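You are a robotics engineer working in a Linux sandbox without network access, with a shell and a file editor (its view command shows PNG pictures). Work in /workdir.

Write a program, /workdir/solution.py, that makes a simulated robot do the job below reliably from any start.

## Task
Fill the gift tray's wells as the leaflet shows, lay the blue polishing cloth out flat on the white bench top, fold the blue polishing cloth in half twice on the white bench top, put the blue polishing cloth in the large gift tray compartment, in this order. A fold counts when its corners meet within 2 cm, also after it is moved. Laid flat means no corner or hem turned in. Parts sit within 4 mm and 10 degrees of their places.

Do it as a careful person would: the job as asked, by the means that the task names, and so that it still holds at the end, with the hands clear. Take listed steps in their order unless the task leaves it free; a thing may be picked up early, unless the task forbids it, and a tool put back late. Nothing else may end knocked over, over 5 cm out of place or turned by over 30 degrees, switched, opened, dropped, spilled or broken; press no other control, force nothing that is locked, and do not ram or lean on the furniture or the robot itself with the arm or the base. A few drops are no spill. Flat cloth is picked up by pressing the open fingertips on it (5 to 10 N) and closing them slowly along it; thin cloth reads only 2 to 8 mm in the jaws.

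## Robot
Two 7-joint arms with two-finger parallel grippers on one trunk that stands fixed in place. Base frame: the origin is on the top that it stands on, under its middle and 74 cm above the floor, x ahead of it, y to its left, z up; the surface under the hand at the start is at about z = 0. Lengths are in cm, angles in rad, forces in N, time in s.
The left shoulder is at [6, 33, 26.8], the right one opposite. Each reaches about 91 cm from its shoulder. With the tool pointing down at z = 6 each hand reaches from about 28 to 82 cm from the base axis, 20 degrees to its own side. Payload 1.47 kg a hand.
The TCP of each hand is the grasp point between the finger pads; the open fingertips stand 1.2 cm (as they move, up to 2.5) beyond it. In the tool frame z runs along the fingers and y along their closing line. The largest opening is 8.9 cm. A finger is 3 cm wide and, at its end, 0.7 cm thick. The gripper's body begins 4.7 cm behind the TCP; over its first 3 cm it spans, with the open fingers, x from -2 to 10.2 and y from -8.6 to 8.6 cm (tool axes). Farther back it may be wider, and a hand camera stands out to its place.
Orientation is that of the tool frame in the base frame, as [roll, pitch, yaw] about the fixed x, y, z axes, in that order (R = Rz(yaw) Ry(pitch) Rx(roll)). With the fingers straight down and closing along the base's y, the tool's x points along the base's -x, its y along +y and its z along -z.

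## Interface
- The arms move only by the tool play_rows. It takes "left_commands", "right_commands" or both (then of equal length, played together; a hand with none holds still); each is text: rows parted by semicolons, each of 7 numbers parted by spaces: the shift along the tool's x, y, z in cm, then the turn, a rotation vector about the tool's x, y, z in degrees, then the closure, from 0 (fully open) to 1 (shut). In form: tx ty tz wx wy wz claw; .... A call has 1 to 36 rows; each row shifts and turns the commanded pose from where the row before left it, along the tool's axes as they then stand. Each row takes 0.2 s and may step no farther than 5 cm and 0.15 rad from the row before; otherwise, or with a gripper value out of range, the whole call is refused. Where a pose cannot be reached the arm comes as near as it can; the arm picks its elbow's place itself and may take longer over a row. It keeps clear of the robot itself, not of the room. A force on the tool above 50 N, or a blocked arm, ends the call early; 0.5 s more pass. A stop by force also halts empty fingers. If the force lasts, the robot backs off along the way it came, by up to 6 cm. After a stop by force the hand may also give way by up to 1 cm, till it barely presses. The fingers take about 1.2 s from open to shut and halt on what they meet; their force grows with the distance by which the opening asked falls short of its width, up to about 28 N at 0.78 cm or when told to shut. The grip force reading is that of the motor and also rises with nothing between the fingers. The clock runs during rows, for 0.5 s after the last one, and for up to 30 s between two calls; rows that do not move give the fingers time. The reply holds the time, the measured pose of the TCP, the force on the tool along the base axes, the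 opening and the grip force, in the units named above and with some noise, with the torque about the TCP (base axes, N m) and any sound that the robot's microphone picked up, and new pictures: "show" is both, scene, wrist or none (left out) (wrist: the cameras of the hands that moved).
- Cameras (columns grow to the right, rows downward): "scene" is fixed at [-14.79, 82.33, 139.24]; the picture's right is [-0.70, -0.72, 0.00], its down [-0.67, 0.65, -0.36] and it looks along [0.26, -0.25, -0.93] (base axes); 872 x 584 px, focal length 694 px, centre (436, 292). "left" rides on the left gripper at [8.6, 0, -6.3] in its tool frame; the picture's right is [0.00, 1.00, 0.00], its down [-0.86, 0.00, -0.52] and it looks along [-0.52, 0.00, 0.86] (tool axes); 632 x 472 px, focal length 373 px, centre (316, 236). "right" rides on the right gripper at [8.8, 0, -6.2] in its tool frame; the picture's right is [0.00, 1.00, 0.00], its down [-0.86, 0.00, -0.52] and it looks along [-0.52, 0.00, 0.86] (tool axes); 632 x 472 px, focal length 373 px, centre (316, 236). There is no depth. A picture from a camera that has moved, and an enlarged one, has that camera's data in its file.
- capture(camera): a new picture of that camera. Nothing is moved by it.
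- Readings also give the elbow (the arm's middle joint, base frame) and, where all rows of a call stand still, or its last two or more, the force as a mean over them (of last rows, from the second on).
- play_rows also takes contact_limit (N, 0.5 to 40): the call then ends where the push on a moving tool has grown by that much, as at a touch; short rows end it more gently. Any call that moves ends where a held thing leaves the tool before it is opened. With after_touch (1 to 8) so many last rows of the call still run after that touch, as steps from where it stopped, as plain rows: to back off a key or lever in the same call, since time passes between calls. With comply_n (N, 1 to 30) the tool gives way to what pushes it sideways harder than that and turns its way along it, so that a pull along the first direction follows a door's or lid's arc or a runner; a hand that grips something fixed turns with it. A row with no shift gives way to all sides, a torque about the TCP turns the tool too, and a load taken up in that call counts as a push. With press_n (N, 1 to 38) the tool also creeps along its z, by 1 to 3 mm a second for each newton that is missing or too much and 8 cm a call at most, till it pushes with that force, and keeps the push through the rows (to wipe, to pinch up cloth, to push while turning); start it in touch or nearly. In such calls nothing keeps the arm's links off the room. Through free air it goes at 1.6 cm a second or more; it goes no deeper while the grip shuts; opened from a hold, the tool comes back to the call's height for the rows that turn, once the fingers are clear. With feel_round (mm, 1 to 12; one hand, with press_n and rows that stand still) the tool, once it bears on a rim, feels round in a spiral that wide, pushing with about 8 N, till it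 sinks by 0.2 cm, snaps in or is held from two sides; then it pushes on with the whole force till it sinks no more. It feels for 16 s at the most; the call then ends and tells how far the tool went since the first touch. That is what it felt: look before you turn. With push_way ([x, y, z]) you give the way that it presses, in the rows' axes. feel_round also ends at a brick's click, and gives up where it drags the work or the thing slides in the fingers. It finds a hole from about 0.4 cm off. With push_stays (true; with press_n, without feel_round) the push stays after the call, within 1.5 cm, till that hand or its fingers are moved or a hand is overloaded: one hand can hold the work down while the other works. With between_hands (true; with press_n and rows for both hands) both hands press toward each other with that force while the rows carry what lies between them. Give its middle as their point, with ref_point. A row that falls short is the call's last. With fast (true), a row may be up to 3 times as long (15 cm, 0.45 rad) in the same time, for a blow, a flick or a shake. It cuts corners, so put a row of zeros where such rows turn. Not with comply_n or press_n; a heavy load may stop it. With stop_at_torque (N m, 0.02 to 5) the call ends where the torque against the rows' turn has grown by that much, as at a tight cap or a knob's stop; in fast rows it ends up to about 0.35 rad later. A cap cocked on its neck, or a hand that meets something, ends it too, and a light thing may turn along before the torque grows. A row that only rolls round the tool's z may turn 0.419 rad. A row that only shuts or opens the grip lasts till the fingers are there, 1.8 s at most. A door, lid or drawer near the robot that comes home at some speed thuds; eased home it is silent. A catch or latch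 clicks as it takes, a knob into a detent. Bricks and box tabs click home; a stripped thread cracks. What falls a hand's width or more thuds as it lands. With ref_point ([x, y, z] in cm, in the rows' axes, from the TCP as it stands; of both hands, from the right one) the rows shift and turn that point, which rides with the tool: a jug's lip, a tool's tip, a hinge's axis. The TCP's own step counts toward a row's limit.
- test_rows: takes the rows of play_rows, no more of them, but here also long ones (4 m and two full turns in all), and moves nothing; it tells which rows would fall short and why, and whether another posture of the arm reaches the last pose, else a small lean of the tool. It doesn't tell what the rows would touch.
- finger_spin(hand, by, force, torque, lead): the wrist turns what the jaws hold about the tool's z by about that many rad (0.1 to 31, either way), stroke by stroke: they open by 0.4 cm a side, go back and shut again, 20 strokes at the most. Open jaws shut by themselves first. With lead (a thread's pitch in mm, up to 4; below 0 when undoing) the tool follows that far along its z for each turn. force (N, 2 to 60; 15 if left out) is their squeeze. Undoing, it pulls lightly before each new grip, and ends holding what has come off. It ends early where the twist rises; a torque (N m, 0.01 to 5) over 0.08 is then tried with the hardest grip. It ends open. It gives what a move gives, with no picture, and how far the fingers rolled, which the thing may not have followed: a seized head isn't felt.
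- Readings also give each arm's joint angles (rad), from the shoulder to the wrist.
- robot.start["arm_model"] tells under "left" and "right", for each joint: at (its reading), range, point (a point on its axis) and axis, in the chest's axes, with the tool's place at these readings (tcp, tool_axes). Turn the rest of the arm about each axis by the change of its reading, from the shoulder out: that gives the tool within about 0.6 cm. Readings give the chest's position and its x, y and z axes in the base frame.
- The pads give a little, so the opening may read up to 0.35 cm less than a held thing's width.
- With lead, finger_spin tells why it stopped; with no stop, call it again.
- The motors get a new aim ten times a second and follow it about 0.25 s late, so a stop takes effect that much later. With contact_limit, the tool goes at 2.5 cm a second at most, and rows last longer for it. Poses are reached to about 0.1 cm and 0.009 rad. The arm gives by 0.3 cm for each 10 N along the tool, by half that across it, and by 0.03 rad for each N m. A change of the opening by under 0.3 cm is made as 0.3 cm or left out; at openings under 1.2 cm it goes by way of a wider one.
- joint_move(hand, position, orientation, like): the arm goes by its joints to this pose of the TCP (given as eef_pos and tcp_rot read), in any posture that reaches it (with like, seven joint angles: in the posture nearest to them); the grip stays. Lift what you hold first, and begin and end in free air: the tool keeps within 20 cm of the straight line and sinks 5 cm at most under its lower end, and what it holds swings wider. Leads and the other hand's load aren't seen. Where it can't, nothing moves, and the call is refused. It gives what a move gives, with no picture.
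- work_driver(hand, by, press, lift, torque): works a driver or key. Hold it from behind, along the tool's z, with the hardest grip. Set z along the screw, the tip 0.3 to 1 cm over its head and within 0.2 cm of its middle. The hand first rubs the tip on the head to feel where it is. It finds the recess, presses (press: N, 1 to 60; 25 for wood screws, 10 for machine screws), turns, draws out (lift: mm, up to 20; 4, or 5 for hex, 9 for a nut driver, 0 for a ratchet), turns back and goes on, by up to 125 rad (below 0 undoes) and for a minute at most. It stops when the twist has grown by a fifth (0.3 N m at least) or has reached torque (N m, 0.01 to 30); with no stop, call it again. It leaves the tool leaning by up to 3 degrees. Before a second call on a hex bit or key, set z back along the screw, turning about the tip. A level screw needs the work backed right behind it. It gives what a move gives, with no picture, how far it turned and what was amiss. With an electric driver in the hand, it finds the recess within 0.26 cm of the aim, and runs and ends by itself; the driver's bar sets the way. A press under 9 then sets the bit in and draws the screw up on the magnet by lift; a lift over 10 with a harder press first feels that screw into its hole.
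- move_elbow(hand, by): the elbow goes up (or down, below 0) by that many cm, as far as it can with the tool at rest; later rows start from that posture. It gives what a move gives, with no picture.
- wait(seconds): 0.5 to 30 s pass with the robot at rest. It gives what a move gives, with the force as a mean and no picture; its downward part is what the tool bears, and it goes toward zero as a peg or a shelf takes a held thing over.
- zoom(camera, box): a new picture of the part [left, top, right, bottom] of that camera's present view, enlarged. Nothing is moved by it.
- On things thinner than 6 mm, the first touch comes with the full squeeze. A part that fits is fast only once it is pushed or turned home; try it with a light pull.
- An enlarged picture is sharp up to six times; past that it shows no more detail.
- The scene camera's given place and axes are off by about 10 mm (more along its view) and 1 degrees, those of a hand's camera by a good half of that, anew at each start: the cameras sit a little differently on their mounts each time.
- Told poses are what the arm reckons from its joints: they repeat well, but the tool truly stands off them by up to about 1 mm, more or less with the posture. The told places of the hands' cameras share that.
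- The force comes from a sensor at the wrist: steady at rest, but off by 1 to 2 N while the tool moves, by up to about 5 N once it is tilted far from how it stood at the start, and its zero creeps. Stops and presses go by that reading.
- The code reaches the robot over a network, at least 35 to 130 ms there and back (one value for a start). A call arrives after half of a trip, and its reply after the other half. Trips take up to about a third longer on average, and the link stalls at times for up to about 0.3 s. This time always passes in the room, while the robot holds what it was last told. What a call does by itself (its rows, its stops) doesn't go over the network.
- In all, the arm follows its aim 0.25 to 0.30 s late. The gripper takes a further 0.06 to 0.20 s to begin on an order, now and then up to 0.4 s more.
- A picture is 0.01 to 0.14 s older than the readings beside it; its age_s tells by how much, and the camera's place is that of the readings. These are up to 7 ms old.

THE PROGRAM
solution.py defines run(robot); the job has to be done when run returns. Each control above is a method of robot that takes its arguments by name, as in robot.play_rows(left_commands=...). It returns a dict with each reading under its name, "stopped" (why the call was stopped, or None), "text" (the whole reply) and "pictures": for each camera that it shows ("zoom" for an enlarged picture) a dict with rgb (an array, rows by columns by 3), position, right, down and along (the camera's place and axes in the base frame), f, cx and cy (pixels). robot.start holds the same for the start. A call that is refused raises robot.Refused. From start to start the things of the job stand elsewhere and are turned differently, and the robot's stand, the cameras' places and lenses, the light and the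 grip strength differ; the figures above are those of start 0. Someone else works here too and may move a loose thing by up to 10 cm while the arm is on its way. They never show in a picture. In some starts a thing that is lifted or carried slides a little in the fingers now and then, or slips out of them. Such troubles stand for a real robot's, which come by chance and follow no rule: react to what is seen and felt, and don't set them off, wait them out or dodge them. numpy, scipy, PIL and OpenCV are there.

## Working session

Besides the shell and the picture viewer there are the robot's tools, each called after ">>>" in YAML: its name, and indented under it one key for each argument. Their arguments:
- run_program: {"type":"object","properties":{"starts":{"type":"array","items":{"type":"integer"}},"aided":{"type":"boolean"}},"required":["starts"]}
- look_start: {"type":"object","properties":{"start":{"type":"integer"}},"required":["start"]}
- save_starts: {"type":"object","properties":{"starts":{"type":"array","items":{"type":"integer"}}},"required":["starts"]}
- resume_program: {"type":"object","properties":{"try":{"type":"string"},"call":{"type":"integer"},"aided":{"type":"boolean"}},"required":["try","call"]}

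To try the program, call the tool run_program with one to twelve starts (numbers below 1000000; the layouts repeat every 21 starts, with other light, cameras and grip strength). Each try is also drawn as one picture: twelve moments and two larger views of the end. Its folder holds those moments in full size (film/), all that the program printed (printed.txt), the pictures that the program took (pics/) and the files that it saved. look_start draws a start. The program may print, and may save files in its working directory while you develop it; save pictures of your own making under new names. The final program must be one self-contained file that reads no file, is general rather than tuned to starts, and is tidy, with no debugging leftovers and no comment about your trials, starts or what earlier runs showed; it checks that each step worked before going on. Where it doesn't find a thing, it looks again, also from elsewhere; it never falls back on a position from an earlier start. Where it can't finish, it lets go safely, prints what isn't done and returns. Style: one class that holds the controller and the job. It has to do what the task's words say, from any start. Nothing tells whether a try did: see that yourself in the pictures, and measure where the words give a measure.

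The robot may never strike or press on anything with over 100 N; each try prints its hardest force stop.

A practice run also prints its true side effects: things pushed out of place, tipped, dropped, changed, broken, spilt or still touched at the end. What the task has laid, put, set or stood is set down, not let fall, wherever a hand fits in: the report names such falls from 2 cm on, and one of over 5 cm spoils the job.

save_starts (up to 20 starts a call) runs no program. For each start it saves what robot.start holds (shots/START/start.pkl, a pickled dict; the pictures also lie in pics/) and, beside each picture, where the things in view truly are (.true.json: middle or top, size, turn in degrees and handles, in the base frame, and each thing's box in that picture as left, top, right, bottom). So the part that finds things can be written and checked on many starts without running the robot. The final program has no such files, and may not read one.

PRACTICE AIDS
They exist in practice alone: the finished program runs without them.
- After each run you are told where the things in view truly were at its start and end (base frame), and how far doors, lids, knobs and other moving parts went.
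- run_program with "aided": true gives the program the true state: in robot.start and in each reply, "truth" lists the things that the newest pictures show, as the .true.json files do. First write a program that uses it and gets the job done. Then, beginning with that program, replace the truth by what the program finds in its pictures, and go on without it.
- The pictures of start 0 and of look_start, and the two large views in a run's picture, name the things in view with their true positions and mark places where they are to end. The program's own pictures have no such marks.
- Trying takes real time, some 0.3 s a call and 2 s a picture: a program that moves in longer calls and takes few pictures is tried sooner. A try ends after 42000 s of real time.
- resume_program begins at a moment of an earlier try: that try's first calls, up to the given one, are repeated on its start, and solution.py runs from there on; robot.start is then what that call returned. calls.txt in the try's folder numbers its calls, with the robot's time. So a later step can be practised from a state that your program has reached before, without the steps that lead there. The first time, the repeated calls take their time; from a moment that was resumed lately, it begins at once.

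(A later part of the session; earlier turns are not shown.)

```bash
cd /workdir; cat src/00_head.py src/50_parts.py
```

```text
"""Pack a gift set: seat six parts in the tray, then spread, fold and stow the cloth.

Lengths are in cm and angles in degrees. A hand pose is the vector
[x, y, z, yaw, lean_x, lean_y]: yaw is the heading that the hand's camera looks along,
and lean is the way and the angle by which the wrist leans from upright.
"""
from contextlib import contextmanager, suppress
from itertools import islice
from types import SimpleNamespace

import cv2
import numpy as np
from scipy.optimize import least_squares
from scipy.spatial.transform import Rotation

STEPS = ["filling the wells", "laying the cloth out flat", "folding it twice", "putting it in the large compartment"]

# The robot.
LEFT, RIGHT = "left", "right"
OTHER = {LEFT: RIGHT, RIGHT: LEFT}
SHOULDER = {LEFT: np.array([6.0, 33.0, 26.8]), RIGHT: np.array([6.0, -33.0, 26.8])}
LINKS = np.array([[0, 0, 0], [0, 0, 0], [0, 0, 29.3], [5.25, 0, 0], [-7.75, 0, 34.26], [0, 0, 0], [-7.6, 0, 9.7], [0, 0, 14.98]])
JOINT_SENSE = {LEFT: np.array([-1, 1, -1, 1, -1, 1, -1]), RIGHT: np.ones(7)}
JOINT_RANGE = np.array([[-3.0, -2.0, -3.0, 0.6, -3.0, -1.6, -2.9], [3.0, 2.0, 3.0, 3.15, 3.0, 3.0, 2.9]])
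ARM_SPHERES = [  # link, centre in that link's frame, radius
    [3, 0, -2, 0, 7.5], [3, -7.75, -2, 1.3, 6.0], [3, -7.75, 0, 8.3, 5.2], [3, -7.75, 0, 12, 5.0],
    [4, 0, 0, -19, 5.0], [4, 0, -1, -16, 4.8], [4, 0, -2, -13, 4.8], [4, 0, -3.5, -10, 4.7], [4, 0, -5, -7, 4.6],
    [4, 0, -5, -3.5, 4.6], [4, 0, -5, 0, 4.6], [5, 0, 0, 0, 4.8], [5, -3.8, 0, 0, 4.6],
    [7, 0, 0, -27, 4.4], [7, 0, 0, -23.5, 4.4], [7, 0, 0, -20, 4.4], [7, 0, 0, -16, 4.4],
    [7, 0, -2, -11, 4.0], [7, 0, 2, -11, 4.0], [7, 5.5, 0, -10, 1.5], [7, 8.7, 0, -6.3, 2.3], [7, 10, 0, -8.4, 2.4]]
OPEN = 8.9

# The fixed room: walls and the window sill that overhangs the bench.
BACK_WALL_X, SIDE_WALL_Y, FRONT_EDGE_X = 63.6, 103.0, -4.4
SILL = np.array([[42.0, -200.0, 36.3], [70.0, 29.7, 39.6]])

# The leaflet's dark drawings, as [leftward, up its slope] from the middle of its foot.
LEAFLET_SLOPE = np.array([0.454, 0.0, 0.891])
LEAFLET_DRAWINGS = np.array([[[11.5, 12.9], [4.4, 11.0], [8.5, 1.5], [15.8, 4.0]],
                             [[-6.8, 11.7], [-13.1, 11.7], [-13.1, 1.3], [-6.8, 1.3]],
                             [[14.3, 24.2], [8.7, 22.8], [12.2, 14.6], [17.8, 16.2]]])

# The tray, in its own frame: x points from the large compartment to the wells.
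TRAY_HALF, TRAY_RIM, FOAM_TOP, TRAY_FLOOR = np.array([16.25, 10.0]), 2.2, 1.52, 0.45
COMPARTMENT, FOAM_FROM = np.array([-6.25, 0.0]), 3.2

# The leaflet's plan in the order of its steps: the part, its well's middle and half its width.
WELLS = [SimpleNamespace(kind=kind, xy=np.array(xy), half=half) for kind, xy, half in [
    ("brooch", (12.7, -6.4), 1.87), ("phial", (12.7, 0.0), 1.37), ("pot", (12.7, 6.4), 2.1),
    ("thimble", (6.6, 0.0), 1.04), ("ring", (6.6, 6.4), 2.1), ("ring", (6.6, -6.4), 2.1)]]

# Each part's size, and the [z, radius] outlines of its coloured piece and of the rest, where that may bound the colour.
PARTS = {kind: SimpleNamespace(width=width, height=height, profile=profile, rest=rest) for kind, width, height, profile, rest in [
    ("brooch", 3.6, 2.5, [[2.38, 1.2], [2.53, 1.11]], None),
    ("phial", 2.6, 5.2, [[0.0, 1.05], [3.2, 1.27]], [[3.82, 0.92], [5.1, 0.95]]),
    ("pot", 4.0, 3.1, [[2.0, 1.87], [2.58, 1.95]], None),
    ("thimble", 2.0, 2.7, [[-0.2, 0.84], [2.3, 0.82]], None),
    ("ring", 4.0, 2.8, [[2.52, 2.01], [2.6, 2.01]], [[0.05, 2.0], [2.6, 2.01]])]}
SILHOUETTES = {"thimble": [[0.0, 1.0], [0.35, 1.0], [2.3, 0.83], [2.7, 0.55]],
               "phial": [[0.05, 1.27], [3.2, 1.3], [3.8, 0.8]],
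               "ring": [[0.0, 2.0], [2.7, 2.0]]}
GRASP_HEIGHT, CARRY_LIFT = 1.2, 4.6

# Where the hands wait and look from, and how far aside they go to look again.
HOME = {LEFT: np.array([32.0, 58.0, 24.0, -135.0, 0.0, 0.0]), RIGHT: np.array([27.0, -4.0, 26.0, -120.0, 0.0, 0.0])}
PARKED = np.array([30.0, -30.0, 24.0, -150.0, 0.0, 0.0])
SURVEY_POSES = [[22, 70, 32, 0, -22, 0], [32, 52, 34, -90, 0, -18], [20, 83, 34, -90, 0, -18]]
NUDGES = [(0.0, 0.0), (-5.0, -9.0), (6.0, -3.0)]

# The cloth is worked in the lane: the strip of bench, as [x, y, heading], that both hands reach.
CLOTH_SIDE = 28.7
FOLD_GRIPS = [12.8, 11.2]  # how far from the flat cloth's middle the hands pinch it, and where they try next
FOLD_TOLERANCES = [2.0, 2.0, 2.2, 2.3, 2.4, 2.5, 2.5, 2.5]  # how far apart its folded corners may look, in each go at the cloth
FOLD_ALLOWANCE = np.array([0.5, -0.5])  # the upper corners are aimed this far off, since they creep back when the cloth is moved
LANE = np.array([34.7, 25.0, -24.0])
SIDE = {LEFT: 1, RIGHT: -1}
LOOKOUTS = {LEFT: [[32, 22, 44, -114, -9, -19], [41, 38, 44, -114, -7, -15], [24, 62, 40, -90, 0, -16], [8, 72, 40, -90, 0, 0]],
            RIGHT: [[29, 23, 28, -90, 0, -10], [29, 12, 26, -255, 0, 0]]}

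# The flat cloth's limits, eased from round to round as handling creases it: what a hem may lack, how blunt the outline may be,
# what the far and the near corners may lack and how high they may rise, and the least skew, since only one sense can be smoothed out.
# The near corners have to be the sharper and lower, since they are drawn over the bench in the fold.
FLAT_LIMITS = [SimpleNamespace(**{name: np.interp(rounds, [1, 4, 9, 20], limits) for name, limits in [
    ("hem", [1.3, 1.5, 1.75, 2.05]), ("blunt", [1.2, 1.2, 1.25, 1.55]),
    ("far", [1.3, 1.3, 1.3, 1.6]), ("far_rise", [1.7, 1.9, 2.15, 2.45]),
    ("near", [0.8, 0.8, 0.85, 1.15]), ("near_rise", [0.9, 0.9, 1.0, 1.5]),
    ("skew", [0.25, 0.25, 0.1, -0.7])]}) for rounds in range(45)]

    # ------------------------------------------------------------------ filling the wells

    def look_from(self, hand, poses, opening=OPEN):
        """Views from those of the poses that are free."""
        for pose in poses:
            if self.margin({hand: [pose, pose]}) > 0.5:
                self.travel(hand, pose, opening)
                yield self.look(hand)

    def best_way(self, hand, ways, width, in_tray=False, costs=0.0, least=-0.3):
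        """Of several ways, one that has room and needs little turning of the wrist."""
        margins = np.array([self.margin({hand: way}, width, in_tray) for way in ways])
        turns = np.array([abs(way[0][3] - self.pose(hand)[3]) + 10 * length(way[0][4:]) for way in ways])
        best = np.argmax(np.minimum(margins, 1.2) - turns / 800 - costs - 99 * (margins < least))
        if margins[best] >= least:
            return ways[best]
        # The heap of cloth is soft: where nothing else will do, the fingers may brush it.
        farther = [row for row in self.clutter["cloth"] if length(row[:2] - ways[0][-1][:2]) > 7]
        if farther == self.clutter["cloth"]:
            raise RuntimeError(f"no room for the {hand} hand")
        self.clutter["cloth"] = farther
        return self.best_way(hand, ways, width, in_tray, costs, least)

    def survey(self, nudge=(0.0, 0.0), opening=OPEN):
        """Look over the bench, and find the leaflet, the tray and the cloth."""
        poses = [shifted(np.array(pose, float), nudge) for pose in SURVEY_POSES]
        views = list(self.look_from(LEFT, poses, opening))
        leaflet, tray = find_leaflet(views), find_tray(views)
        self.leaflet = self.leaflet if leaflet is None else leaflet
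        if tray is not None and (self.tray is None or length((tray - self.tray) * [1, 1, 0.2]) > 1.5):
            self.tray = tray
        if len(self.filled) < len(WELLS):
            self.clutter["cloth"] = max((heap_cylinders(view, view.blue > 0.15, 6.5) for view in views), key=len)
        return views

    def find_bearings(self):
        """Learn where everything stands, and how the left camera sits."""
        self.go_home(RIGHT)
        view = self.look(RIGHT)
        self.clutter["laundry"] = heap_cylinders(view, view.yellow > 0.2, 12.0)
        for nudge in NUDGES:
            views = self.survey(nudge)
            if self.tray is None or self.leaflet is None:
                continue
            wells = self.on_tray([9.6, 0.0])
            sides = [pose_at(wells + 1.5 * toward(yaw), z, yaw) for yaw, z in [(0, 10), (-90, 13), (-250, 13), (-180, 10)]]
            views += self.look_from(LEFT, sides)
            if self.calibrate(views):
                for view in views:
                    self.take_stock(view)
                return
        raise RuntimeError("the tray and its leaflet weren't found")

    def seek(self, kind):
        """An upright, loose part of this kind; where none is known, look for it anew, from other places each time."""
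        views = []
        for nudge in [None, *NUDGES, *NUDGES]:
            strays = [xy for view in views for xy, _ in self.strays_in(view, kind)]
            if strays:
                with suppress(RuntimeError):
                    self.recover(self.see_fallen(kind, self.random.choice(strays), views))
                self.go_home(LEFT)
            if nudge is not None:
                views = self.survey(nudge)
                self.loose = []
                for view in views:
                    self.take_stock(view)
            for part in self.loose:
                if part.kind == kind:
                    return part
        raise RuntimeError(f"no upright {kind} was found")

    def see_fallen(self, kind, xy, views):
        """How a part lies that has fallen about here, from close views all round; these far views make up for missing ones."""
        homeward, close = unit(HOME[LEFT][:2] - xy), []
        for yaw in sorted(self.yaws_for(xy, 0)):
            poses = [pose_at(xy, 13, yaw, (-8, 0)), *(pose_at(xy + back * homeward, 9 + back / 2, yaw, 25 * homeward) for back in (0, 5))]
            close += islice(self.look_from(LEFT, poses), 1)
        sightings = [(view, pixels) for view in views + close for place, pixels in self.strays_in(view, kind) if length(place - xy) < 3.5]
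        fit = fit_fallen(sightings[-4:], SILHOUETTES.get(kind, PARTS[kind].profile), xy) if len(sightings) > 1 else None
        if fit is None or np.median(abs(fit.fun)) > 0.15:
            raise RuntimeError(f"no fallen {kind} lies there")
        return SimpleNamespace(width=PARTS[kind].width, xy=fit.x[:2], z=fit.x[2], tilt=fit.x[3], turn=fit.x[4])

    def descend_on(self, fallen, opening):
        """Lower the fingers, closing across a fallen part's axis, to its sides or till they touch. Gives the pose they came from."""
        z = fallen.z - min(0.5, fallen.width / 2 - 1.1)
        twists = np.arange(-180, 180, 30) if fallen.tilt < 15 else np.array([0, 16, -16])
        grips = [(twist, min(fallen.tilt, lean)) for twist in twists for lean in (28, 19, 10, 0, -14)]
        ways = [[self.unwound(LEFT, tip_pose(fallen.xy, z + up, fallen.turn + 180 + twist, lean * toward(fallen.turn), fallen.width))
                 for up in (CARRY_LIFT, 0)] for twist, lean in grips]
        costs = np.array([abs(twist) / 100 - lean / 40 for twist, lean in grips])
        above, low = self.best_way(LEFT, ways, opening, in_tray=self.floor_at(fallen.xy) > 0, costs=costs, least=-0.8)
        self.travel(LEFT, above, opening)
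        self.lower(LEFT, low[2], 3, 0.3)
        return above

    def stand_up(self, fallen):
        """Grip a fallen part, and swing the wrist over to stand it in the empty compartment."""
        above = self.descend_on(fallen, fallen.width + 1.4)
        try:
            if self.pose(LEFT)[2] > above[2] - CARRY_LIFT + 1.2:
                raise RuntimeError("a neighbour is in the fingers' way")
            self.grip(LEFT, fallen.width - 0.9, 3)
            self.move(LEFT, above, step=1.5)
            swing = min(fallen.tilt - above[4:] @ toward(fallen.turn), 66)
            over = tip_pose(self.on_tray(COMPARTMENT), 7.0, -180, (-swing, 0), fallen.width)
            if self.width(LEFT) > fallen.width - 0.6 and self.carry(over):
                self.lower(LEFT, over[2] - 6.0, 2.5)
        finally:
            self.grip(LEFT, fallen.width + 1.4, 3)
            self.move(LEFT, shifted(self.pose(LEFT), z=5), step=1.5)

    def drag_clear(self, fallen):
        """Press on a fallen part and draw it along its axis, the way that has more room."""
        shifts = np.outer([3.5, -3.5], toward(fallen.turn))
        ends = at_height(fallen.xy + shifts, 1.0)[None]
        shift = shifts[np.minimum(self.room_distance(ends), self.clutter_distance(ends, self.floor_at(fallen.xy) > 0)).argmax()]
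        self.descend_on(fallen, 1.3)
        self.play({LEFT: self.steps([self.pose(LEFT), shifted(self.pose(LEFT), shift)], 0.3)}, press_n=3)
        self.move(LEFT, shifted(self.pose(LEFT), z=4), step=1.0)

    def recover(self, fallen):
        try:
            self.stand_up(fallen)
        except RuntimeError:
            self.drag_clear(fallen)

    def yaws_for(self, xy, turn):
        """The yaws at which the left hand can take a round part, or a square one with this heading."""
        yaws = np.arange(0, 360, 15) if turn is None else turn + np.arange(0, 360, 90)
        return [self.unwound(LEFT, pose_at(xy, 0, yaw))[3] for yaw in yaws]

    def way_onto(self, part, opening):
        """From where the camera sees the part well, down to the grasp; askew only where there is no other room."""
        shape = PARTS[part.kind]

        def way(yaw, beyond, lean, last):
            return [tip_pose(part.xy + ahead * toward(yaw), part.floor + GRASP_HEIGHT + up, yaw, np.multiply(share, lean), shape.width)
                    for ahead, up, share in [(beyond, CARRY_LIFT, 1), (0, CARRY_LIFT, 1), (0, 1.5, max(last, 0.7)), (0, 0, last)]]

        yaws, outward = self.yaws_for(part.xy, part.turn), unit(part.xy - SHOULDER[LEFT][:2])
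        square = [way(yaw, beyond, lean, 0) for yaw in yaws
                  for beyond, lean in [(2, (0, 0)), (0, (0, -8)), (0, (-12, 5)), (0, (-25, 5))]]
        if part.turn is not None:
            yaws = yaws + self.yaws_for(part.xy, part.turn - 18) + self.yaws_for(part.xy, part.turn + 18)
        askew = [way(yaw, 0, lean, 0.7) for yaw in yaws for lean in (16 * outward, -16 * outward)]
        costs = np.repeat([0.0, 1.1], [len(square), len(askew)])
        return self.best_way(LEFT, square + askew, opening, part.floor > 0, costs)

    def held_place(self, view, hold):
        """How far ahead of the fingers' middle the held part is, by its near edge; None if that isn't seen."""
        pose, shape, capped = self.pose(LEFT), PARTS[hold.kind], hold.kind == "phial"
        z, radius = (shape.rest if capped else shape.profile)[0]
        ahead = np.arange(-1.0, 1.0, 0.01)
        strip = pose[:2] + turned(np.dstack(np.meshgrid(ahead - radius, np.linspace(-0.2, 0.2, 9))), pose[3])
        colour, level = part_colour(view, hold.kind)
        shade = sample(view, np.clip(colour / level, 0.5, 1.2), at_height(strip, pose[2] - hold.drop + z)).mean(0)
        rise = np.convolve(np.gradient(shade), np.bartlett(21), "same") * (-1 if capped else 1)
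        first = np.argmax(rise > 0.6 * rise.max())
        return ahead[rise[:first + 25].argmax()] if rise.max() > 0.15 else None

    def approach(self, kind, opening):
        """Go above a part of this kind and see it from there. Gives the part and the way down, if it is still there."""
        known = self.seek(kind)
        self.loose = [part for part in self.loose if part is not known]
        way = np.array(self.way_onto(known, opening))
        self.travel(LEFT, way[0], opening)
        for part in self.take_stock(self.look(LEFT)):
            turn = wrap(part.turn - known.turn, 90) if part.kind == kind == "brooch" else 0.0
            if part.kind == kind and length(part.xy - known.xy) < 0.6 and abs(turn) < 6:
                return part, way[1:] + pose_at(part.xy - known.xy, 0, turn)
        return None, None

    def pick_up(self, kind):
        """Grip a part of this kind and lift it. Gives how it is held, or None if that didn't work."""
        width = PARTS[kind].width
        part, way = self.approach(kind, width + 1.5)
        if part is None:
            return None
        self.move(LEFT, way[0])
        if not self.play({LEFT: self.steps(way, 0.5, 4)}, contact_limit=4):
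            self.move(LEFT, way[-1])
            self.grip(LEFT, width - 0.9, 3)
            view, pose = self.look(LEFT), self.pose(LEFT)
            hold = SimpleNamespace(kind=kind, drop=pose[2] - part.floor, ahead=(part.xy - pose[:2]) @ toward(pose[3]),
                                   turn=None if part.turn is None else pose[3] - wrap(part.turn - self.tray[2], 90))
            hold.seen = self.held_place(view, hold)
            hold.leeway = 0.38 if part.floor > 0 else 0.2  # gold mirrors the tray's lining, which shifts the edge seen
            hold.square = (length(pose[4:]) < 2 and self.width(LEFT) < width + 0.1
                           and hold.seen is not None and abs(hold.seen - hold.ahead) < 0.6)
            if self.width(LEFT) > width - 0.5:
                self.loose = [other for other in self.loose if other is not part]
                self.load[LEFT] = [[7, *(width / 2 - 0.5) * toward(angle), hold.drop - 0.5, 0.5] for angle in range(0, 360, 60)]
                if not self.play({LEFT: self.steps(way[::-1], 1.5, 5)}):
                    return hold
        self.load[LEFT] = []
        self.grip(LEFT, width + 1.5)
        self.move(LEFT, way[0], step=1.5)
        return None

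    def carry(self, goal):
        """Travel with a part in the left hand. Tells whether it is still there."""
        width = self.width(LEFT)
        stopped = self.play({LEFT: self.steps([self.pose(LEFT), *self.route(LEFT, goal, width)], 3.0)})
        return not stopped and self.width(LEFT) > width - 0.4

    def lower(self, hand, z, force, step=0.2):
        """Go down to the height z. Tells whether the hand touched something on the way."""
        pose = self.pose(hand)
        return self.play({hand: self.steps([pose, raised(pose, z)], step)}, contact_limit=force)

    def let_go(self, hold):
        self.load[LEFT] = []
        self.grip(LEFT, PARTS[hold.kind].width + 0.5)
        self.move(LEFT, raised(self.pose(LEFT), max(self.pose(LEFT)[2], hold.drop + CARRY_LIFT + 0.5)), step=1.5)

    def set_aside(self, hold):
        """Stand a badly held part in the empty compartment, to take it anew from there."""
        place = self.on_tray(COMPARTMENT + [2.0, 0.0])
        if self.carry(self.unwound(LEFT, pose_at(place, hold.drop + CARRY_LIFT, self.pose(LEFT)[3]))):
            self.lower(LEFT, hold.drop + TRAY_FLOOR - 0.2, 3, 0.3)

    def insert(self, well, hold):
        """Lower the held part into its well, feeling for the opening if it meets the rim."""
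        yaw, seat = self.pose(LEFT)[3], hold.drop + TRAY_FLOOR
        if hold.turn is not None:
            yaw += wrap(self.tray[2] - yaw, 90)
        for miss in [(0, 0), *(0.13 * toward(np.array([0, 180, 60, 240, 120, 300])))]:
            over = pose_at(self.on_tray(well.xy) + turned(np.subtract(miss, [hold.ahead, 0]), yaw), hold.drop + FOAM_TOP + 0.4, yaw)
            self.move(LEFT, raised(over, max(over[2], self.pose(LEFT)[2])), over, step=1.2)
            self.move(LEFT, over)
            self.lower(LEFT, seat - 0.3, 2.5, 0.12)
            if self.pose(LEFT)[2] < seat + 0.6:
                if self.pose(LEFT)[2] > seat + 0.15:
                    self.lower(LEFT, seat - 0.1, 5, 0.1)
                return True
            self.move(LEFT, over)
        self.move(LEFT, raised(over, hold.drop + CARRY_LIFT))
        return False

    def has_slid(self, view, hold):
        place = self.held_place(view, hold)
        return place is None or abs(place - hold.seen) > hold.leeway

    def seat(self, well, hold):
        """Carry the held part to its well and leave it there. Tells whether it went in."""
        for _ in range(3):
            xy = self.on_tray(well.xy)
            yaws = self.yaws_for(xy, None if hold.turn is None else self.tray[2])
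            ways = [[pose_at(xy + ahead * toward(yaw), hold.drop + up, yaw)
                     for ahead, up in [(2.5, CARRY_LIFT), (0, CARRY_LIFT), (0, TRAY_FLOOR)]] for yaw in yaws]
            twists = 0 if hold.turn is None else abs(wrap(np.array(yaws) - hold.turn))
            lookout = self.best_way(LEFT, ways, self.width(LEFT) + 0.6, in_tray=True, costs=twists / 300)[0]
            if not self.carry(lookout):
                break
            view = self.look(LEFT)
            if self.track_tray(view, well):
                if self.has_slid(view, hold) or not self.insert(well, hold):
                    break
                self.let_go(hold)
                self.move(LEFT, raised(lookout, 11.0))
                return True
            self.survey(opening=None)
        return False

    def deliver(self, well, hold):
        """Seat the held part, or else set it down safely."""
        with suppress(RuntimeError):
            if hold.square and self.seat(well, hold):
                return
        if self.width(LEFT) > PARTS[hold.kind].width - 0.6:
            self.set_aside(hold)
        self.let_go(hold)

    def fill_wells(self):
        for index, well in enumerate(WELLS):
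            for _ in range(8):
                if index in self.filled:
                    break
                self.go_home(LEFT)
                hold = None
                with suppress(RuntimeError):
                    hold = self.pick_up(well.kind)
                if hold:
                    self.deliver(well, hold)
                    self.take_stock(self.look(LEFT))
            if index not in self.filled:
                raise RuntimeError(f"the {well.kind} couldn't be seated")
```

```bash
cd /workdir; ls runs/152_start244; ls runs/152_start244/pics | grep png | wc -l; cut -c1-170 runs/152_start244/calls.txt | sed -n 50,130p
```

```text
calls.txt
film
film.png
pics
printed.txt
solution.py
169
50 80.4 s play_rows
51 81.5 s wait
52 81.7 s capture
53 83.5 s play_rows
54 86.1 s play_rows
55 87.0 s play_rows
56 89.5 s play_rows
57 90.6 s wait
58 90.7 s capture
59 92.2 s play_rows
60 95.2 s play_rows
61 96.4 s wait
62 96.5 s capture
63 98.4 s play_rows
64 99.3 s play_rows
65 102.8 s play_rows
66 104.1 s play_rows
67 105.6 s play_rows
68 106.7 s play_rows
69 107.8 s wait
70 107.9 s capture
71 110.7 s play_rows
72 113.5 s play_rows
73 114.6 s wait
74 114.8 s capture
75 116.8 s play_rows
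76 119.5 s play_rows
77 120.4 s play_rows
78 122.3 s play_rows
79 123.4 s wait
80 123.5 s capture
81 125.8 s play_rows
82 131.2 s play_rows
83 132.3 s wait
84 132.4 s capture
85 134.3 s play_rows
86 137.9 s play_rows
87 138.9 s play_rows
88 140.2 s play_rows
89 141.4 s wait
90 141.5 s capture
91 145.0 s play_rows
92 149.5 s play_rows
93 150.6 s wait
94 150.8 s capture
95 154.1 s play_rows
96 155.2 s wait
97 155.3 s capture
98 158.5 s play_rows
99 159.6 s wait
100 159.7 s capture
101 166.2 s play_rows
102 167.4 s wait
103 167.5 s capture
104 170.9 s play_rows
105 172.0 s wait
106 172.2 s capture
107 176.3 s play_rows
108 177.4 s wait
109 177.6 s capture
110 180.9 s play_rows
111 182.0 s wait
112 182.1 s capture
113 185.2 s play_rows
114 189.1 s play_rows
115 190.9 s play_rows
116 192.4 s play_rows
117 196.7 s play_rows
118 202.6 s play_rows
119 204.3 s play_rows
120 205.8 s play_rows
121 208.7 s play_rows
122 210.7 s joint_move
123 215.2 s play_rows
124 216.3 s wait
125 216.4 s capture
126 219.7 s play_rows
127 220.8 s wait
128 221.0 s capture
129 224.1 s play_rows
130 225.2 s wait
```

```bash
cd /workdir; cat src/40_look.py; ls runs/152_start244/pics | grep png | tr '\n' ' '
```

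```text
    # ------------------------------------------------------------------ seeing

    def view_of(self, hand, picture):
        """A picture's camera, its colour contrasts and the pixels that the fingers leave clear."""
        image = cv2.GaussianBlur(picture["rgb"].astype(np.float32), (0, 0), 0.8)
        grey = image.min(2)
        white = self.white.setdefault(hand, np.median(image[grey > np.percentile(grey, 60)], 0))
        r, g, b = (image * white.mean() / white).transpose(2, 0, 1)
        view = SimpleNamespace(
            origin=np.array(picture["position"]), axes=np.array([picture[key] for key in ("right", "down", "along")]).T,
            focal=picture["f"], centre=np.array([picture["cx"], picture["cy"]]), mount=self.mount[hand],
            red=contrast(r, g), yellow=contrast(g, b), blue=contrast(b, r), light=g / np.percentile(grey, 85))
        pose, half, tip = self.pose(hand), self.width(hand) / 2, fingertip(self.width(hand))
        fingers = np.zeros(grey.shape, np.uint8)
        for side in (-1, 1):
            box = [[x, side * (half + y), tip - z] for x in (-1.7, 1.7) for y, z in [(-0.3, -0.3), (1.2, -0.3), (-0.3, 7), (3.5, 6)]]
            corners = to_pixels(view, pose[:3] + box @ axes_of(pose).T)
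            cv2.fillConvexPoly(fingers, cv2.convexHull(corners.astype(np.int32)), 1)
        view.clear = fingers == 0
        return view

    def look(self, hand):
        self.call(self.robot.wait, seconds=0.5)
        return self.view_of(hand, self.robot.capture(camera=hand)["pictures"][hand])

    def calibrate(self, views):
        """Find how the left camera sits on its mount, and the tray, from the wells seen from all sides."""
        sightings = well_sightings(views, self.tray, WELLS)
        if len({id(view) for view, _, _ in sightings}) < 4:
            return False
        fit = robust_fit(lambda x: np.r_[well_errors(sightings, x[:3], x[3:]), 0.05 * x[3:]], np.r_[self.tray, np.zeros(7)])
        if np.percentile(abs(fit.fun), 80) > 0.1:
            return False
        self.tray, self.mount[LEFT][:] = fit.x[:3], fit.x[3:]
        return True

    def track_tray(self, view, well):
        """Set the tray's place right by an empty well. Tells whether that was seen about where it should be."""
        sightings = well_sightings([view], self.tray, [well])
        if not sightings:
            return False
        fit = robust_fit(lambda xy: well_errors(sightings, np.r_[xy, self.tray[2]]), self.tray[:2])
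        if np.percentile(abs(fit.fun), 80) > 0.1 or length(fit.x - self.tray[:2]) > 1.5:
            return False
        self.tray[:2] = fit.x
        return True

    def floor_at(self, xy):
        """The height that a part at this place stands on."""
        local = turned(xy - self.tray[:2], -self.tray[2])
        return TRAY_FLOOR if (abs(local) < TRAY_HALF).all() else 0.0

    def in_sight(self, view, xy):
        """Whether this is a place on the bench that neither the leaflet nor the room hides from the view."""
        return xy[0] > FRONT_EDGE_X and self.room_distance(np.linspace([*xy, 2.2], view.origin, 30)).min() > 0.3

    def strays_in(self, view, kind):
        """The place and outline of each patch that has this part's colour and belongs to no upright part."""
        patches = outlines(*((view.yellow, 0.15) if kind == "ring" else part_colour(view, kind)), convex=True)
        uprights = [to_pixels(view, np.r_[xy, floor + 2.0]) for _, xy, floor in self.uprights()]
        for pixels in patches:
            flat = to_level(view, pixels, 2.0)
            taken = any(cv2.pointPolygonTest(np.float32(pixels), point, False) > 0 for point in uprights)
            if (self.in_sight(view, flat.mean(0)) and 0.2 < area(flat) / PARTS[kind].width ** 2 < 2.5
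                    and stands_out(view, kind, pixels) and not taken):
                yield flat.mean(0), pixels

    def parts_in(self, view, kinds):
        """The upright parts of these kinds that a view shows, on the bench or the tray."""
        found = []
        for kind in kinds:
            shape = PARTS[kind]
            for pixels in outlines(*part_colour(view, kind), convex=kind != "phial"):
                flat = to_level(view, pixels, 2.2)
                xy = flat.mean(0)
                if not (self.in_sight(view, xy) and 0.12 < area(flat) / shape.width ** 2 < 2.0 and stands_out(view, kind, pixels)):
                    continue
                z = self.floor_at(xy)
                fit = robust_fit(lambda place: part_errors(view, shape, pixels, place, z), xy)
                error = np.percentile(abs(fit.fun), 75)
                if error < 0.13 + 0.001 * length([*xy, 2.2] - view.origin):
                    turn = brooch_heading(view, fit.x, z) if kind == "brooch" else None
                    found.append(SimpleNamespace(kind=kind, xy=fit.x, floor=z, turn=turn))
        return found

    def take_stock(self, view):
        """Note the parts in view as seated or loose. Gives the loose ones."""
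        fresh = []
        for part in self.parts_in(view, {well.kind for index, well in enumerate(WELLS) if index not in self.filled}):
            seats = {index for index, well in enumerate(WELLS)
                     if well.kind == part.kind and length(self.on_tray(well.xy) - part.xy) < 0.45}
            self.filled |= seats
            if part.floor == 0 or (part.xy - self.tray[:2]) @ toward(self.tray[2]) < FOAM_FROM:
                fresh.append(part)
        # A glint of gold on a larger part can pass for a thimble.
        larger = [part for part in fresh + self.loose if part.kind != "thimble"]
        fresh = [part for part in fresh if part.kind != "thimble" or all(length(part.xy - other.xy) > 2.4 for other in larger)]
        self.loose = fresh + [old for old in self.loose if all(length(old.xy - new.xy) > 2.0 for new in fresh)]
        return fresh
000_left.png 000_right.png 000_scene.png 005_right.png 008_left.png 012_left.png 016_left.png 020_left.png 023_left.png 027_left.png 031_left.png 037_left.png 045_left.png 050_left.png 059_left.png 064_left.png 072_left.png 077_left.png 086_left.png 091_left.png 099_left.png 104_left.png 111_left.png 116_left.png 119_left.png 123_left.png 127_left.png 130_left.png 134_left.png 137_left.png 153_left.png 156_left.png 159_left.png 163_left.png 166_left.png 169_left.png 173_left.png 188_left.png 192_left.png 195_left.png 198_left.png 201_left.png 205_left.png 208_left.png 211_left.png 215_left.png 218_left.png 221_left.png 224_left.png 229_left.png 232_left.png 235_left.png 239_left.png 242_left.png 245_left.png 248_left.png 252_left.png 255_left.png 258_left.png 261_left.png 264_left.png 268_left.png 271_left.png 274_left.png 277_left.png 280_left.png 284_left.png 289_left.png 292_left.png 295_left.png 299_left.png 302_left.png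 305_left.png 308_left.png 311_left.png 315_left.png 318_left.png 321_left.png 324_left.png 327_left.png 331_left.png 334_left.png 337_left.png 342_left.png 345_left.png 349_left.png 352_left.png 355_left.png 358_left.png 363_left.png 366_left.png 369_left.png 372_left.png 375_left.png 378_left.png 381_left.png 385_left.png 388_left.png 391_left.png 394_left.png 397_left.png 400_left.png 403_left.png 407_left.png 410_left.png 413_left.png 416_left.png 421_left.png 424_left.png 428_left.png 431_left.png 434_left.png 437_left.png 440_left.png 443_left.png 446_left.png 450_left.png 453_left.png 456_left.png 459_left.png 462_left.png 465_left.png 468_left.png 471_left.png 475_left.png 480_left.png 483_left.png 486_left.png 489_left.png 492_left.png 496_left.png 499_left.png 504_left.png 507_left.png 510_left.png 513_left.png 516_left.png 519_left.png 523_left.png 526_left.png 529_left.png 532_left.png 535_left.png 538_left.png 541_left.png 544_left.png 547_left.png 552_left.png 555_left.png 558_left.png 561_left.png 564_left.png 567_left.png 570_left.png 573_left.png 576_left.png 579_left.png 583_left.png 586_left.png 589_left.png 594_left.png 597_left.png 600_left.png 603_left.png 606_left.png 609_left.png 613_left.png 616_left.png 619_left.png 
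```

```bash
cd /workdir; python3 - <<'E'
import cv2,numpy as np
n="091 099 104 111 116 119 123 127 130 134 137 153 156 159 163 166 169 173 188 192".split()
ims=[]
for k in n:
    im=cv2.resize(cv2.imread(f'runs/152_start244/pics/{k}_left.png'),(379,283));cv2.putText(im,k,(5,20),0,0.7,(0,0,255),2);ims.append(im)
cv2.imwrite('tmp/a.png',np.vstack([np.hstack(ims[i:i+5]) for i in range(0,20,5)]))
E
cat runs/152_start244/printed.txt; cat src/20_vis.py | sed -n 1,150p
```

```text
Stopped, because the pot couldn't be seated. Not done: filling the wells; laying the cloth out flat; folding it twice; putting it in the large compartment.


def contrast(a, b):
    """How far one colour channel outweighs another, damped in the dark."""
    return (a - b) / np.maximum(a + b + 8, 40)


def camera_of(view, mount):
    """A hand camera's origin, axes and focal length, set right by how it sits on its mount."""
    axes = view.axes @ Rotation.from_rotvec(mount[3:6], degrees=True).as_matrix()
    return view.origin + view.axes @ mount[:3], axes, view.focal * (1 + mount[6] / 100)


def to_pixels(view, points):
    origin, axes, focal = camera_of(view, view.mount)
    local = (points - origin) @ axes
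    return view.centre + focal * local[..., :2] / np.maximum(local[..., 2:], 0.1)


def to_level(view, pixels, z, mount=None):
    """Where the pixels' rays pass the height z, or each of several heights."""
    origin, axes, focal = camera_of(view, view.mount if mount is None else mount)
    rays = np.c_[(pixels - view.centre) / focal, np.ones(len(pixels))] @ axes.T
    slopes = rays[:, :2] / np.minimum(rays[:, 2:], -0.05)
    return origin[:2] + np.multiply.outer(z - origin[2], slopes)


def sample(view, image, points):
    """The image's values at a two-dimensional array of points; 0 out of view."""
    pixels = to_pixels(view, points).astype(np.float32) - 0.5
    return cv2.remap(image.astype(np.float32), np.clip(pixels, -9, 9999), None, cv2.INTER_LINEAR)


def under(image, pixels):
    return image[pixels[..., 1].astype(int), pixels[..., 0].astype(int)]


def at_height(xy, z):
    return np.concatenate([xy, np.broadcast_to(z, np.shape(xy)[:-1])[..., None]], -1)


def resampled(polygon, count):
    """Evenly spaced points round a closed polygon."""
    ring = np.vstack([polygon, polygon[:1]])
    along = np.r_[0, np.cumsum(length(np.diff(ring, axis=0)))]
    marks = np.linspace(0, along[-1], count, endpoint=False)
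    return np.stack([np.interp(marks, along, coordinate) for coordinate in ring.T], -1)


def outlines(strength, level, convex=False):
    """The outline, in pixels, of each patch that is stronger than the level and wholly in view."""
    fine = np.uint8(cv2.resize(strength, None, fx=3, fy=3) > level)
    for contour in cv2.findContours(fine, cv2.RETR_LIST, cv2.CHAIN_APPROX_NONE)[0]:
        inside = contour.min() > 3 and (contour < np.array(fine.shape[::-1]) - 4).all()
        if inside and cv2.contourArea(contour, oriented=True) < -400:
            yield (resampled((cv2.convexHull(contour) if convex else contour)[:, 0], 48) + 0.5) / 3


def area(points):
    return cv2.contourArea(np.float32(points))


def robust_fit(errors, guess):
    """Least squares that stray points can't pull aside."""
    change = np.zeros(len(guess))
    for scale in (0.5, 0.08):
        fit = least_squares(lambda x: errors(guess + x), change, loss="cauchy", f_scale=scale, max_nfev=40)
        change = fit.x
    return SimpleNamespace(x=guess + change, fun=fit.fun)


def grid(low, high, step):
    return np.stack(np.meshgrid(*map(np.arange, low, high + step / 2, step)), -1).reshape(-1, len(step))


def best_match(images, points, weights, low, high):
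    """The [x, y, heading] at which a thing's weighted points best suit the views' images, and how well."""
    def rated(poses):
        flat = poses[:, None, :2] + points[:, :1] * toward(poses[:, 2:]) + points[:, 1:2] * toward(poses[:, 2:] + 90)
        seen = np.zeros((len(poses), *weights.shape))
        for view, image in images:
            seen += sample(view, image, at_height(flat, points[:, 2]))
        return np.clip(seen, -1, 1).reshape(len(poses), -1) @ weights.ravel() / abs(weights).sum()

    step = np.array([2.5, 2.5, 10.0])
    poses = grid(low, high, step)
    for kept in (20, 10, 3, 3):
        step = step / 2
        poses = (poses[np.argsort(-rated(poses))[:kept], None] + grid(-2 * step, 2 * step, step)).reshape(-1, 3)
    scores = rated(poses)
    return poses[scores > scores.max() - 1e-3].mean(0), scores.max()


def border(corners, shift):
    """Points along a polygon's sides, shifted outward."""
    ends = np.roll(corners, 1, 0)
    normals = unit(turned(ends - corners, 90))
    normals *= np.sign(((corners - corners.mean(0)) * normals).sum(1))[:, None]
    return (np.linspace(corners, ends, 8)[1:-1] + shift * normals).reshape(-1, 2)


def darkness(view):
    return np.where(view.light < 0.33, 1.0, -1.0) * view.clear


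def find_leaflet(views):
    shifts = (-2.2, -0.7, 0.7, 2.2)
    face = np.vstack([border(drawing, shift) for shift in shifts for drawing in LEAFLET_DRAWINGS])
    points = face[:, :1] * [0, 1, 0] + face[:, 1:] * LEAFLET_SLOPE
    weights = np.repeat(-np.sign(shifts), len(points) // len(shifts))
    pose, score = best_match([(view, darkness(view)) for view in views], points, weights, [28, 30, -30], [56, 95, 30])
    return pose if score > 0.5 else None


def find_tray(views):
    """Roughly where the tray is: a dark oblong on the white top, red at the compartment's end."""
    shifts = (-2.5, -0.8, 1.2, 3.0)
    flat = np.vstack([border(TRAY_HALF * [[1, 1], [1, -1], [-1, -1], [-1, 1]], shift) for shift in shifts])
    dark = np.repeat(-np.sign(shifts), len(flat) // len(shifts))
    weights = np.c_[dark, (dark > 0) * np.sign(3.0 - flat[:, 0]) / 2]
    images = [(view, np.dstack([darkness(view), np.sign(view.red - 0.15) * view.clear])) for view in views]
    pose, score = best_match(images, at_height(flat, FOAM_TOP), weights, [8, 40, -90], [45, 95, 90])
    return pose if score > 0.5 else None


def well_sightings(views, tray, wells):
    """Pair the red floors that the views show with the wells of a tray that lies about there."""
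    sightings = []
    for view in views:
        for pixels in outlines(view.red, 0.11):
            inside = (pixels + pixels.mean(0)) / 2
            if np.median(under(view.red, inside)) > 0.42 or np.median(under(view.yellow, inside)) > 0.08:
                continue
            light = under(view.light * view.clear, pixels)
            local = turned(to_level(view, pixels, 1.0) - tray[:2], -tray[2])
            for well in wells:
                if length(local.mean(0) - well.xy) < 2.8 and 1.3 < area(local) / well.half ** 2 < 4.2:
                    sightings.append((view, well, pixels[light > 0.55 * np.percentile(light, 85)]))
    return sightings


def well_errors(sightings, tray, mount=None):
    """How far each sighted outline lies from its well's rim or, where that hides nothing, its foot."""
    errors = []
    for view, well, pixels in sightings:
        local = turned(to_level(view, pixels, np.array([TRAY_FLOOR, FOAM_TOP]), mount) - tray[:2], -tray[2]) - well.xy
        errors.append((abs(local).max(-1) if well.kind == "brooch" else length(local)).max(0) - well.half)
    return np.concatenate(errors)
```

View /workdir/tmp/a.png

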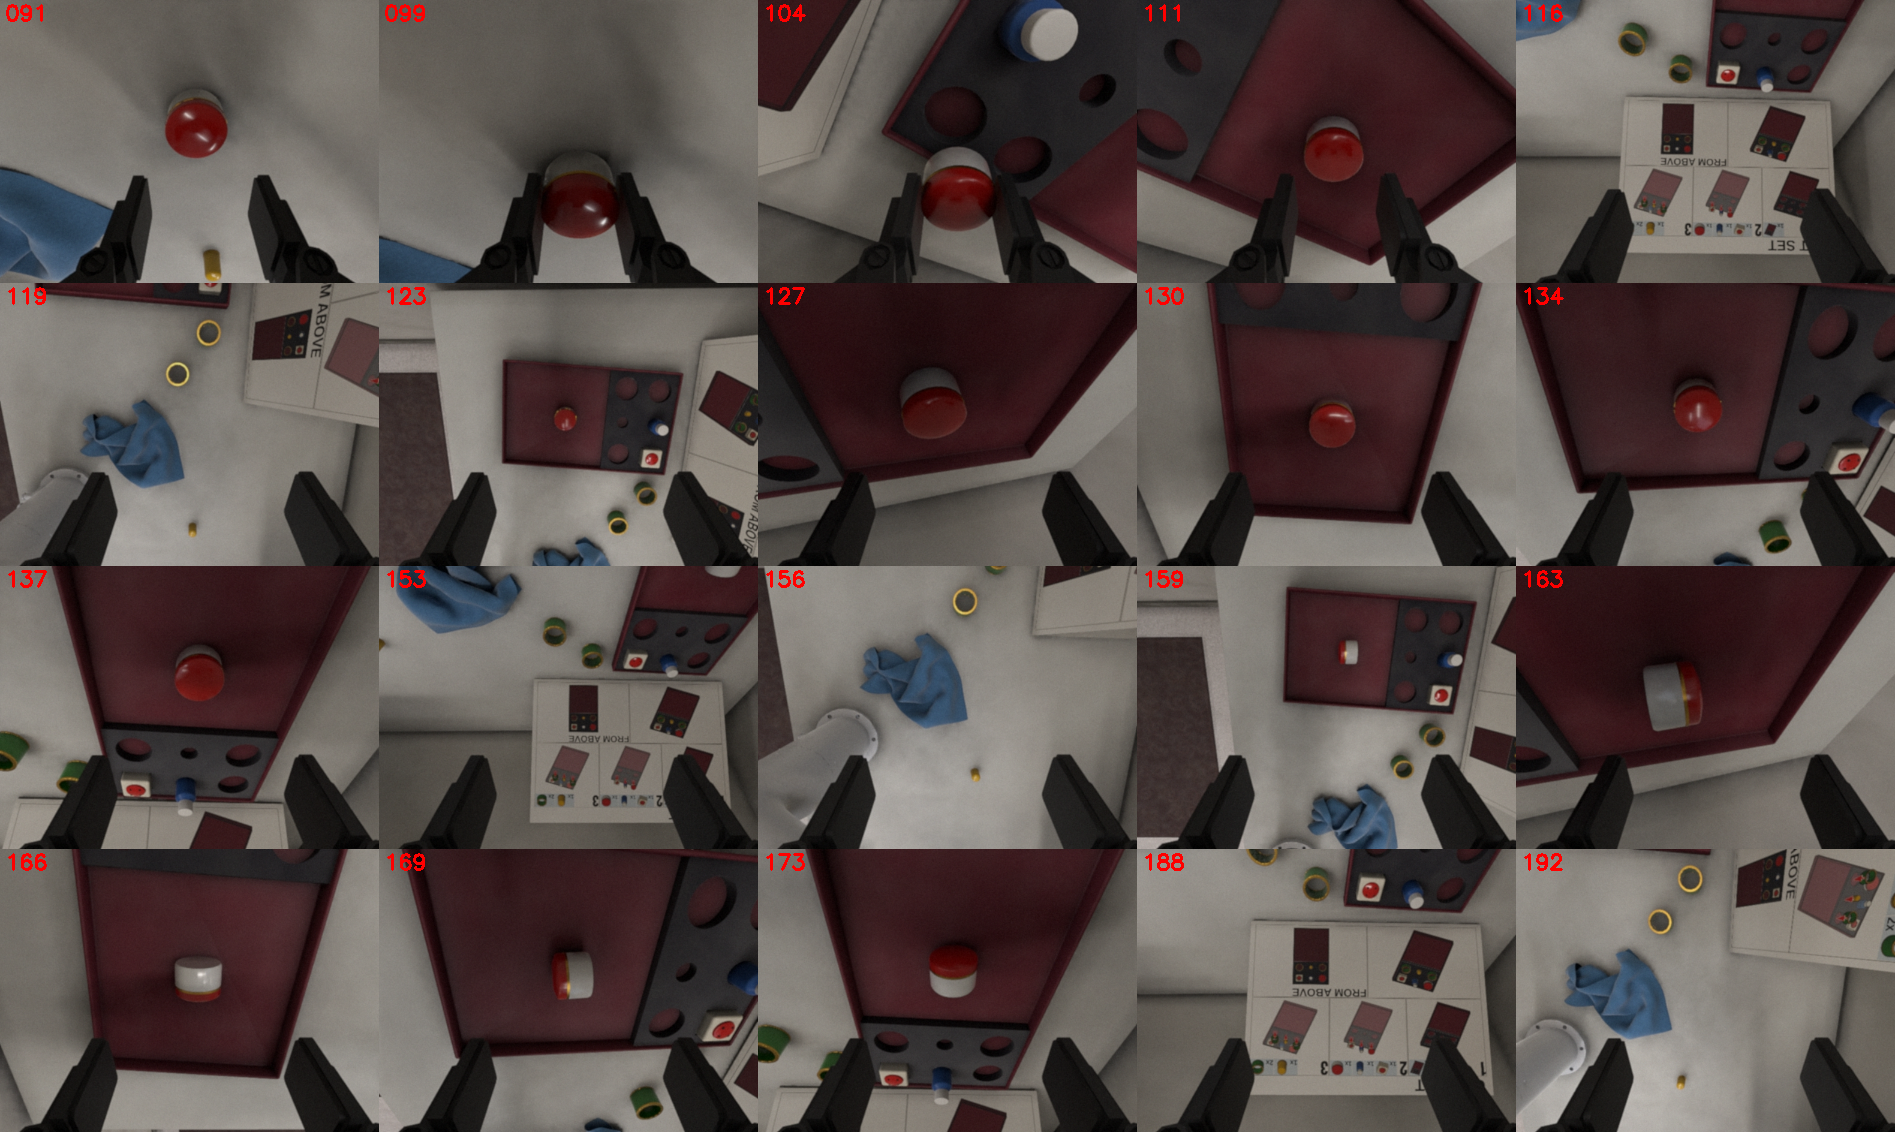

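```bash
cd /workdir; sed -n 150,215p src/20_vis.py; cat runs/152_start244/pics/111_left.json | head -c 900; ls dev | tr '\n' ' '
```

```text
def part_colour(view, kind):
    """How strongly each pixel has this part's colour, and the strength at which the part begins."""
    if kind in ("brooch", "pot"):
        return view.red - np.maximum(view.yellow, -3 * view.yellow), 0.26
    if kind == "phial":
        return np.minimum(view.blue, 4 * (view.red - view.yellow) + 0.12), 0.14
    return np.minimum(view.yellow, 4 * view.red + 0.15), 0.18


def part_errors(view, part, pixels, xy, floor):
    """How far an outline lies from that of an upright part.

    Its foot, where the colour fades, counts less; over the dark tray the colour bleeds outward.
    """
    bleed = (floor > 0) * 1.7 * length(view.origin - [*xy, 2.0]) / view.focal

    def distance(profile):
        levels = np.linspace(*profile, 12)
        gaps = length(to_level(view, pixels, floor + levels[:, 0]) - xy) - levels[:, 1:]
        return gaps.min(0), levels[gaps.argmin(0), 0]

    errors, z = distance(np.add(part.profile, [0, bleed]))
    errors = errors * np.where((z < 1.0) & (errors < 0), 0.3, 1.0)
    if part.rest:
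        rest = distance(part.rest)[0]
        errors = np.where((abs(rest) < abs(errors)) & (abs(errors) > 0.3), rest, errors)
    return errors


def fit_fallen(sightings, silhouette, xy):
    """Fit a round part's [x, y, z, tilt, heading of its top] to its outlines in several views; it can't sink into the bench."""
    ways = toward(np.arange(0, 360, 15))
    body = np.vstack([at_height(radius * ways, z - 1.5) for z, radius in silhouette])

    def errors(x):
        points = x[:3] + Rotation.from_euler("yz", x[3:]).apply(body)
        gaps = [((to_pixels(view, points) @ ways.T).max(0) - (pixels @ ways.T).max(0)) * length(view.origin - x[:3]) / view.focal
                for view, pixels in sightings]
        return np.r_[np.ravel(gaps), min(x[2] - 0.8, 0)]

    fits = [robust_fit(errors, np.r_[xy, 2.0, tilt, turn]) for tilt in (0.1, 1.5) for turn in range(6)]
    fit = min(fits, key=lambda fit: abs(fit.fun).sum() + 0.3 * abs(fit.x[3]))
    tilt, turn = wrap(np.degrees(fit.x[3:]))
    fit.x[3:] = abs(tilt), turn + 180 * (tilt < 0)
    return fit


def stands_out(view, kind, pixels):
    """Whether a patch is more than a shade within cloth or lining of a like colour."""
    halo = np.clip(1.35 * pixels - 0.35 * pixels.mean(0), 0, 2 * view.centre - 1)
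    return np.median(under({"brooch": view.red, "phial": view.blue}.get(kind, view.yellow), halo)) < 0.13


def brooch_heading(view, xy, floor):
    """The heading at which all four sides of a square meet edges of the brooch's top."""
    angles = np.arange(0.0, 360.0, 0.5)
    out, along = toward(angles)[:, None], toward(angles + 90)[:, None] * np.linspace(-1.5, 1.5, 16)[:, None]
    shades = np.array([sample(view, view.light, at_height(xy + radius * out + along, floor + 2.1)).mean(1)
                       for radius in np.arange(1.55, 2.1, 0.04)])
    edges = np.sqrt(abs(shades[2:] - shades[:-2]).max(0))
    return angles[edges.reshape(4, -1).sum(0).argmax()]


def top_view(view, image, middle, half, z, cell=0.2):
    """The image as seen from straight above at the height z, and the place of each of its cells."""
{"position": [22.83, 73.34, 15.01], "right": [-0.8624, -0.5063, 0.0053], "down": [-0.4303, 0.7383, 0.5195], "along": [-0.267, 0.4458, -0.8544], "f": 372.8, "cx": 316.0, "cy": 236.0, "age_s": 0.024}ba.py base.py bs.py bw.py cc.py cf.py chk.py ck.py cp.py cr.py crop.py cs.py cv.py cw.py cx.py dbg.py ds.py e1.py e10.py e11.py e12.py e13.py e14.py e15.py e16.py e17.py e18.py e19.py e2.py e20.py e21.py e22.py e23.py e24.py e25.py e26.py e27.py e28.py e29.py e3.py e30.py e31.py e32.py e33.py e34.py e35.py e36.py e37.py e38.py e39.py e4.py e40.py e41.py e42.py e43.py e44.py e45.py e46.py e47.py e48.py e49.py e49r.py e5.py e50.py e50r.py e51.py e52.py e53.py e54.py e6.py e7.py e8.py e9.py ed.py f1.py f2.py fake.py fallen.py fg.py fo.py fp.py fq.py fs.py fv.py geo.py gs.py hz.py ir.py mc.py mc2.py o.py off.py ps.py pv.py raw.py rb.py reg.py rs.py seq.py sh.py sk.py sl.py slips.py st.py stages.py state.py su.py sw.py sx.py sy.py sz.py tp.py uc.py unused.py v.py x_fold.py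 x_stretch.py 
```

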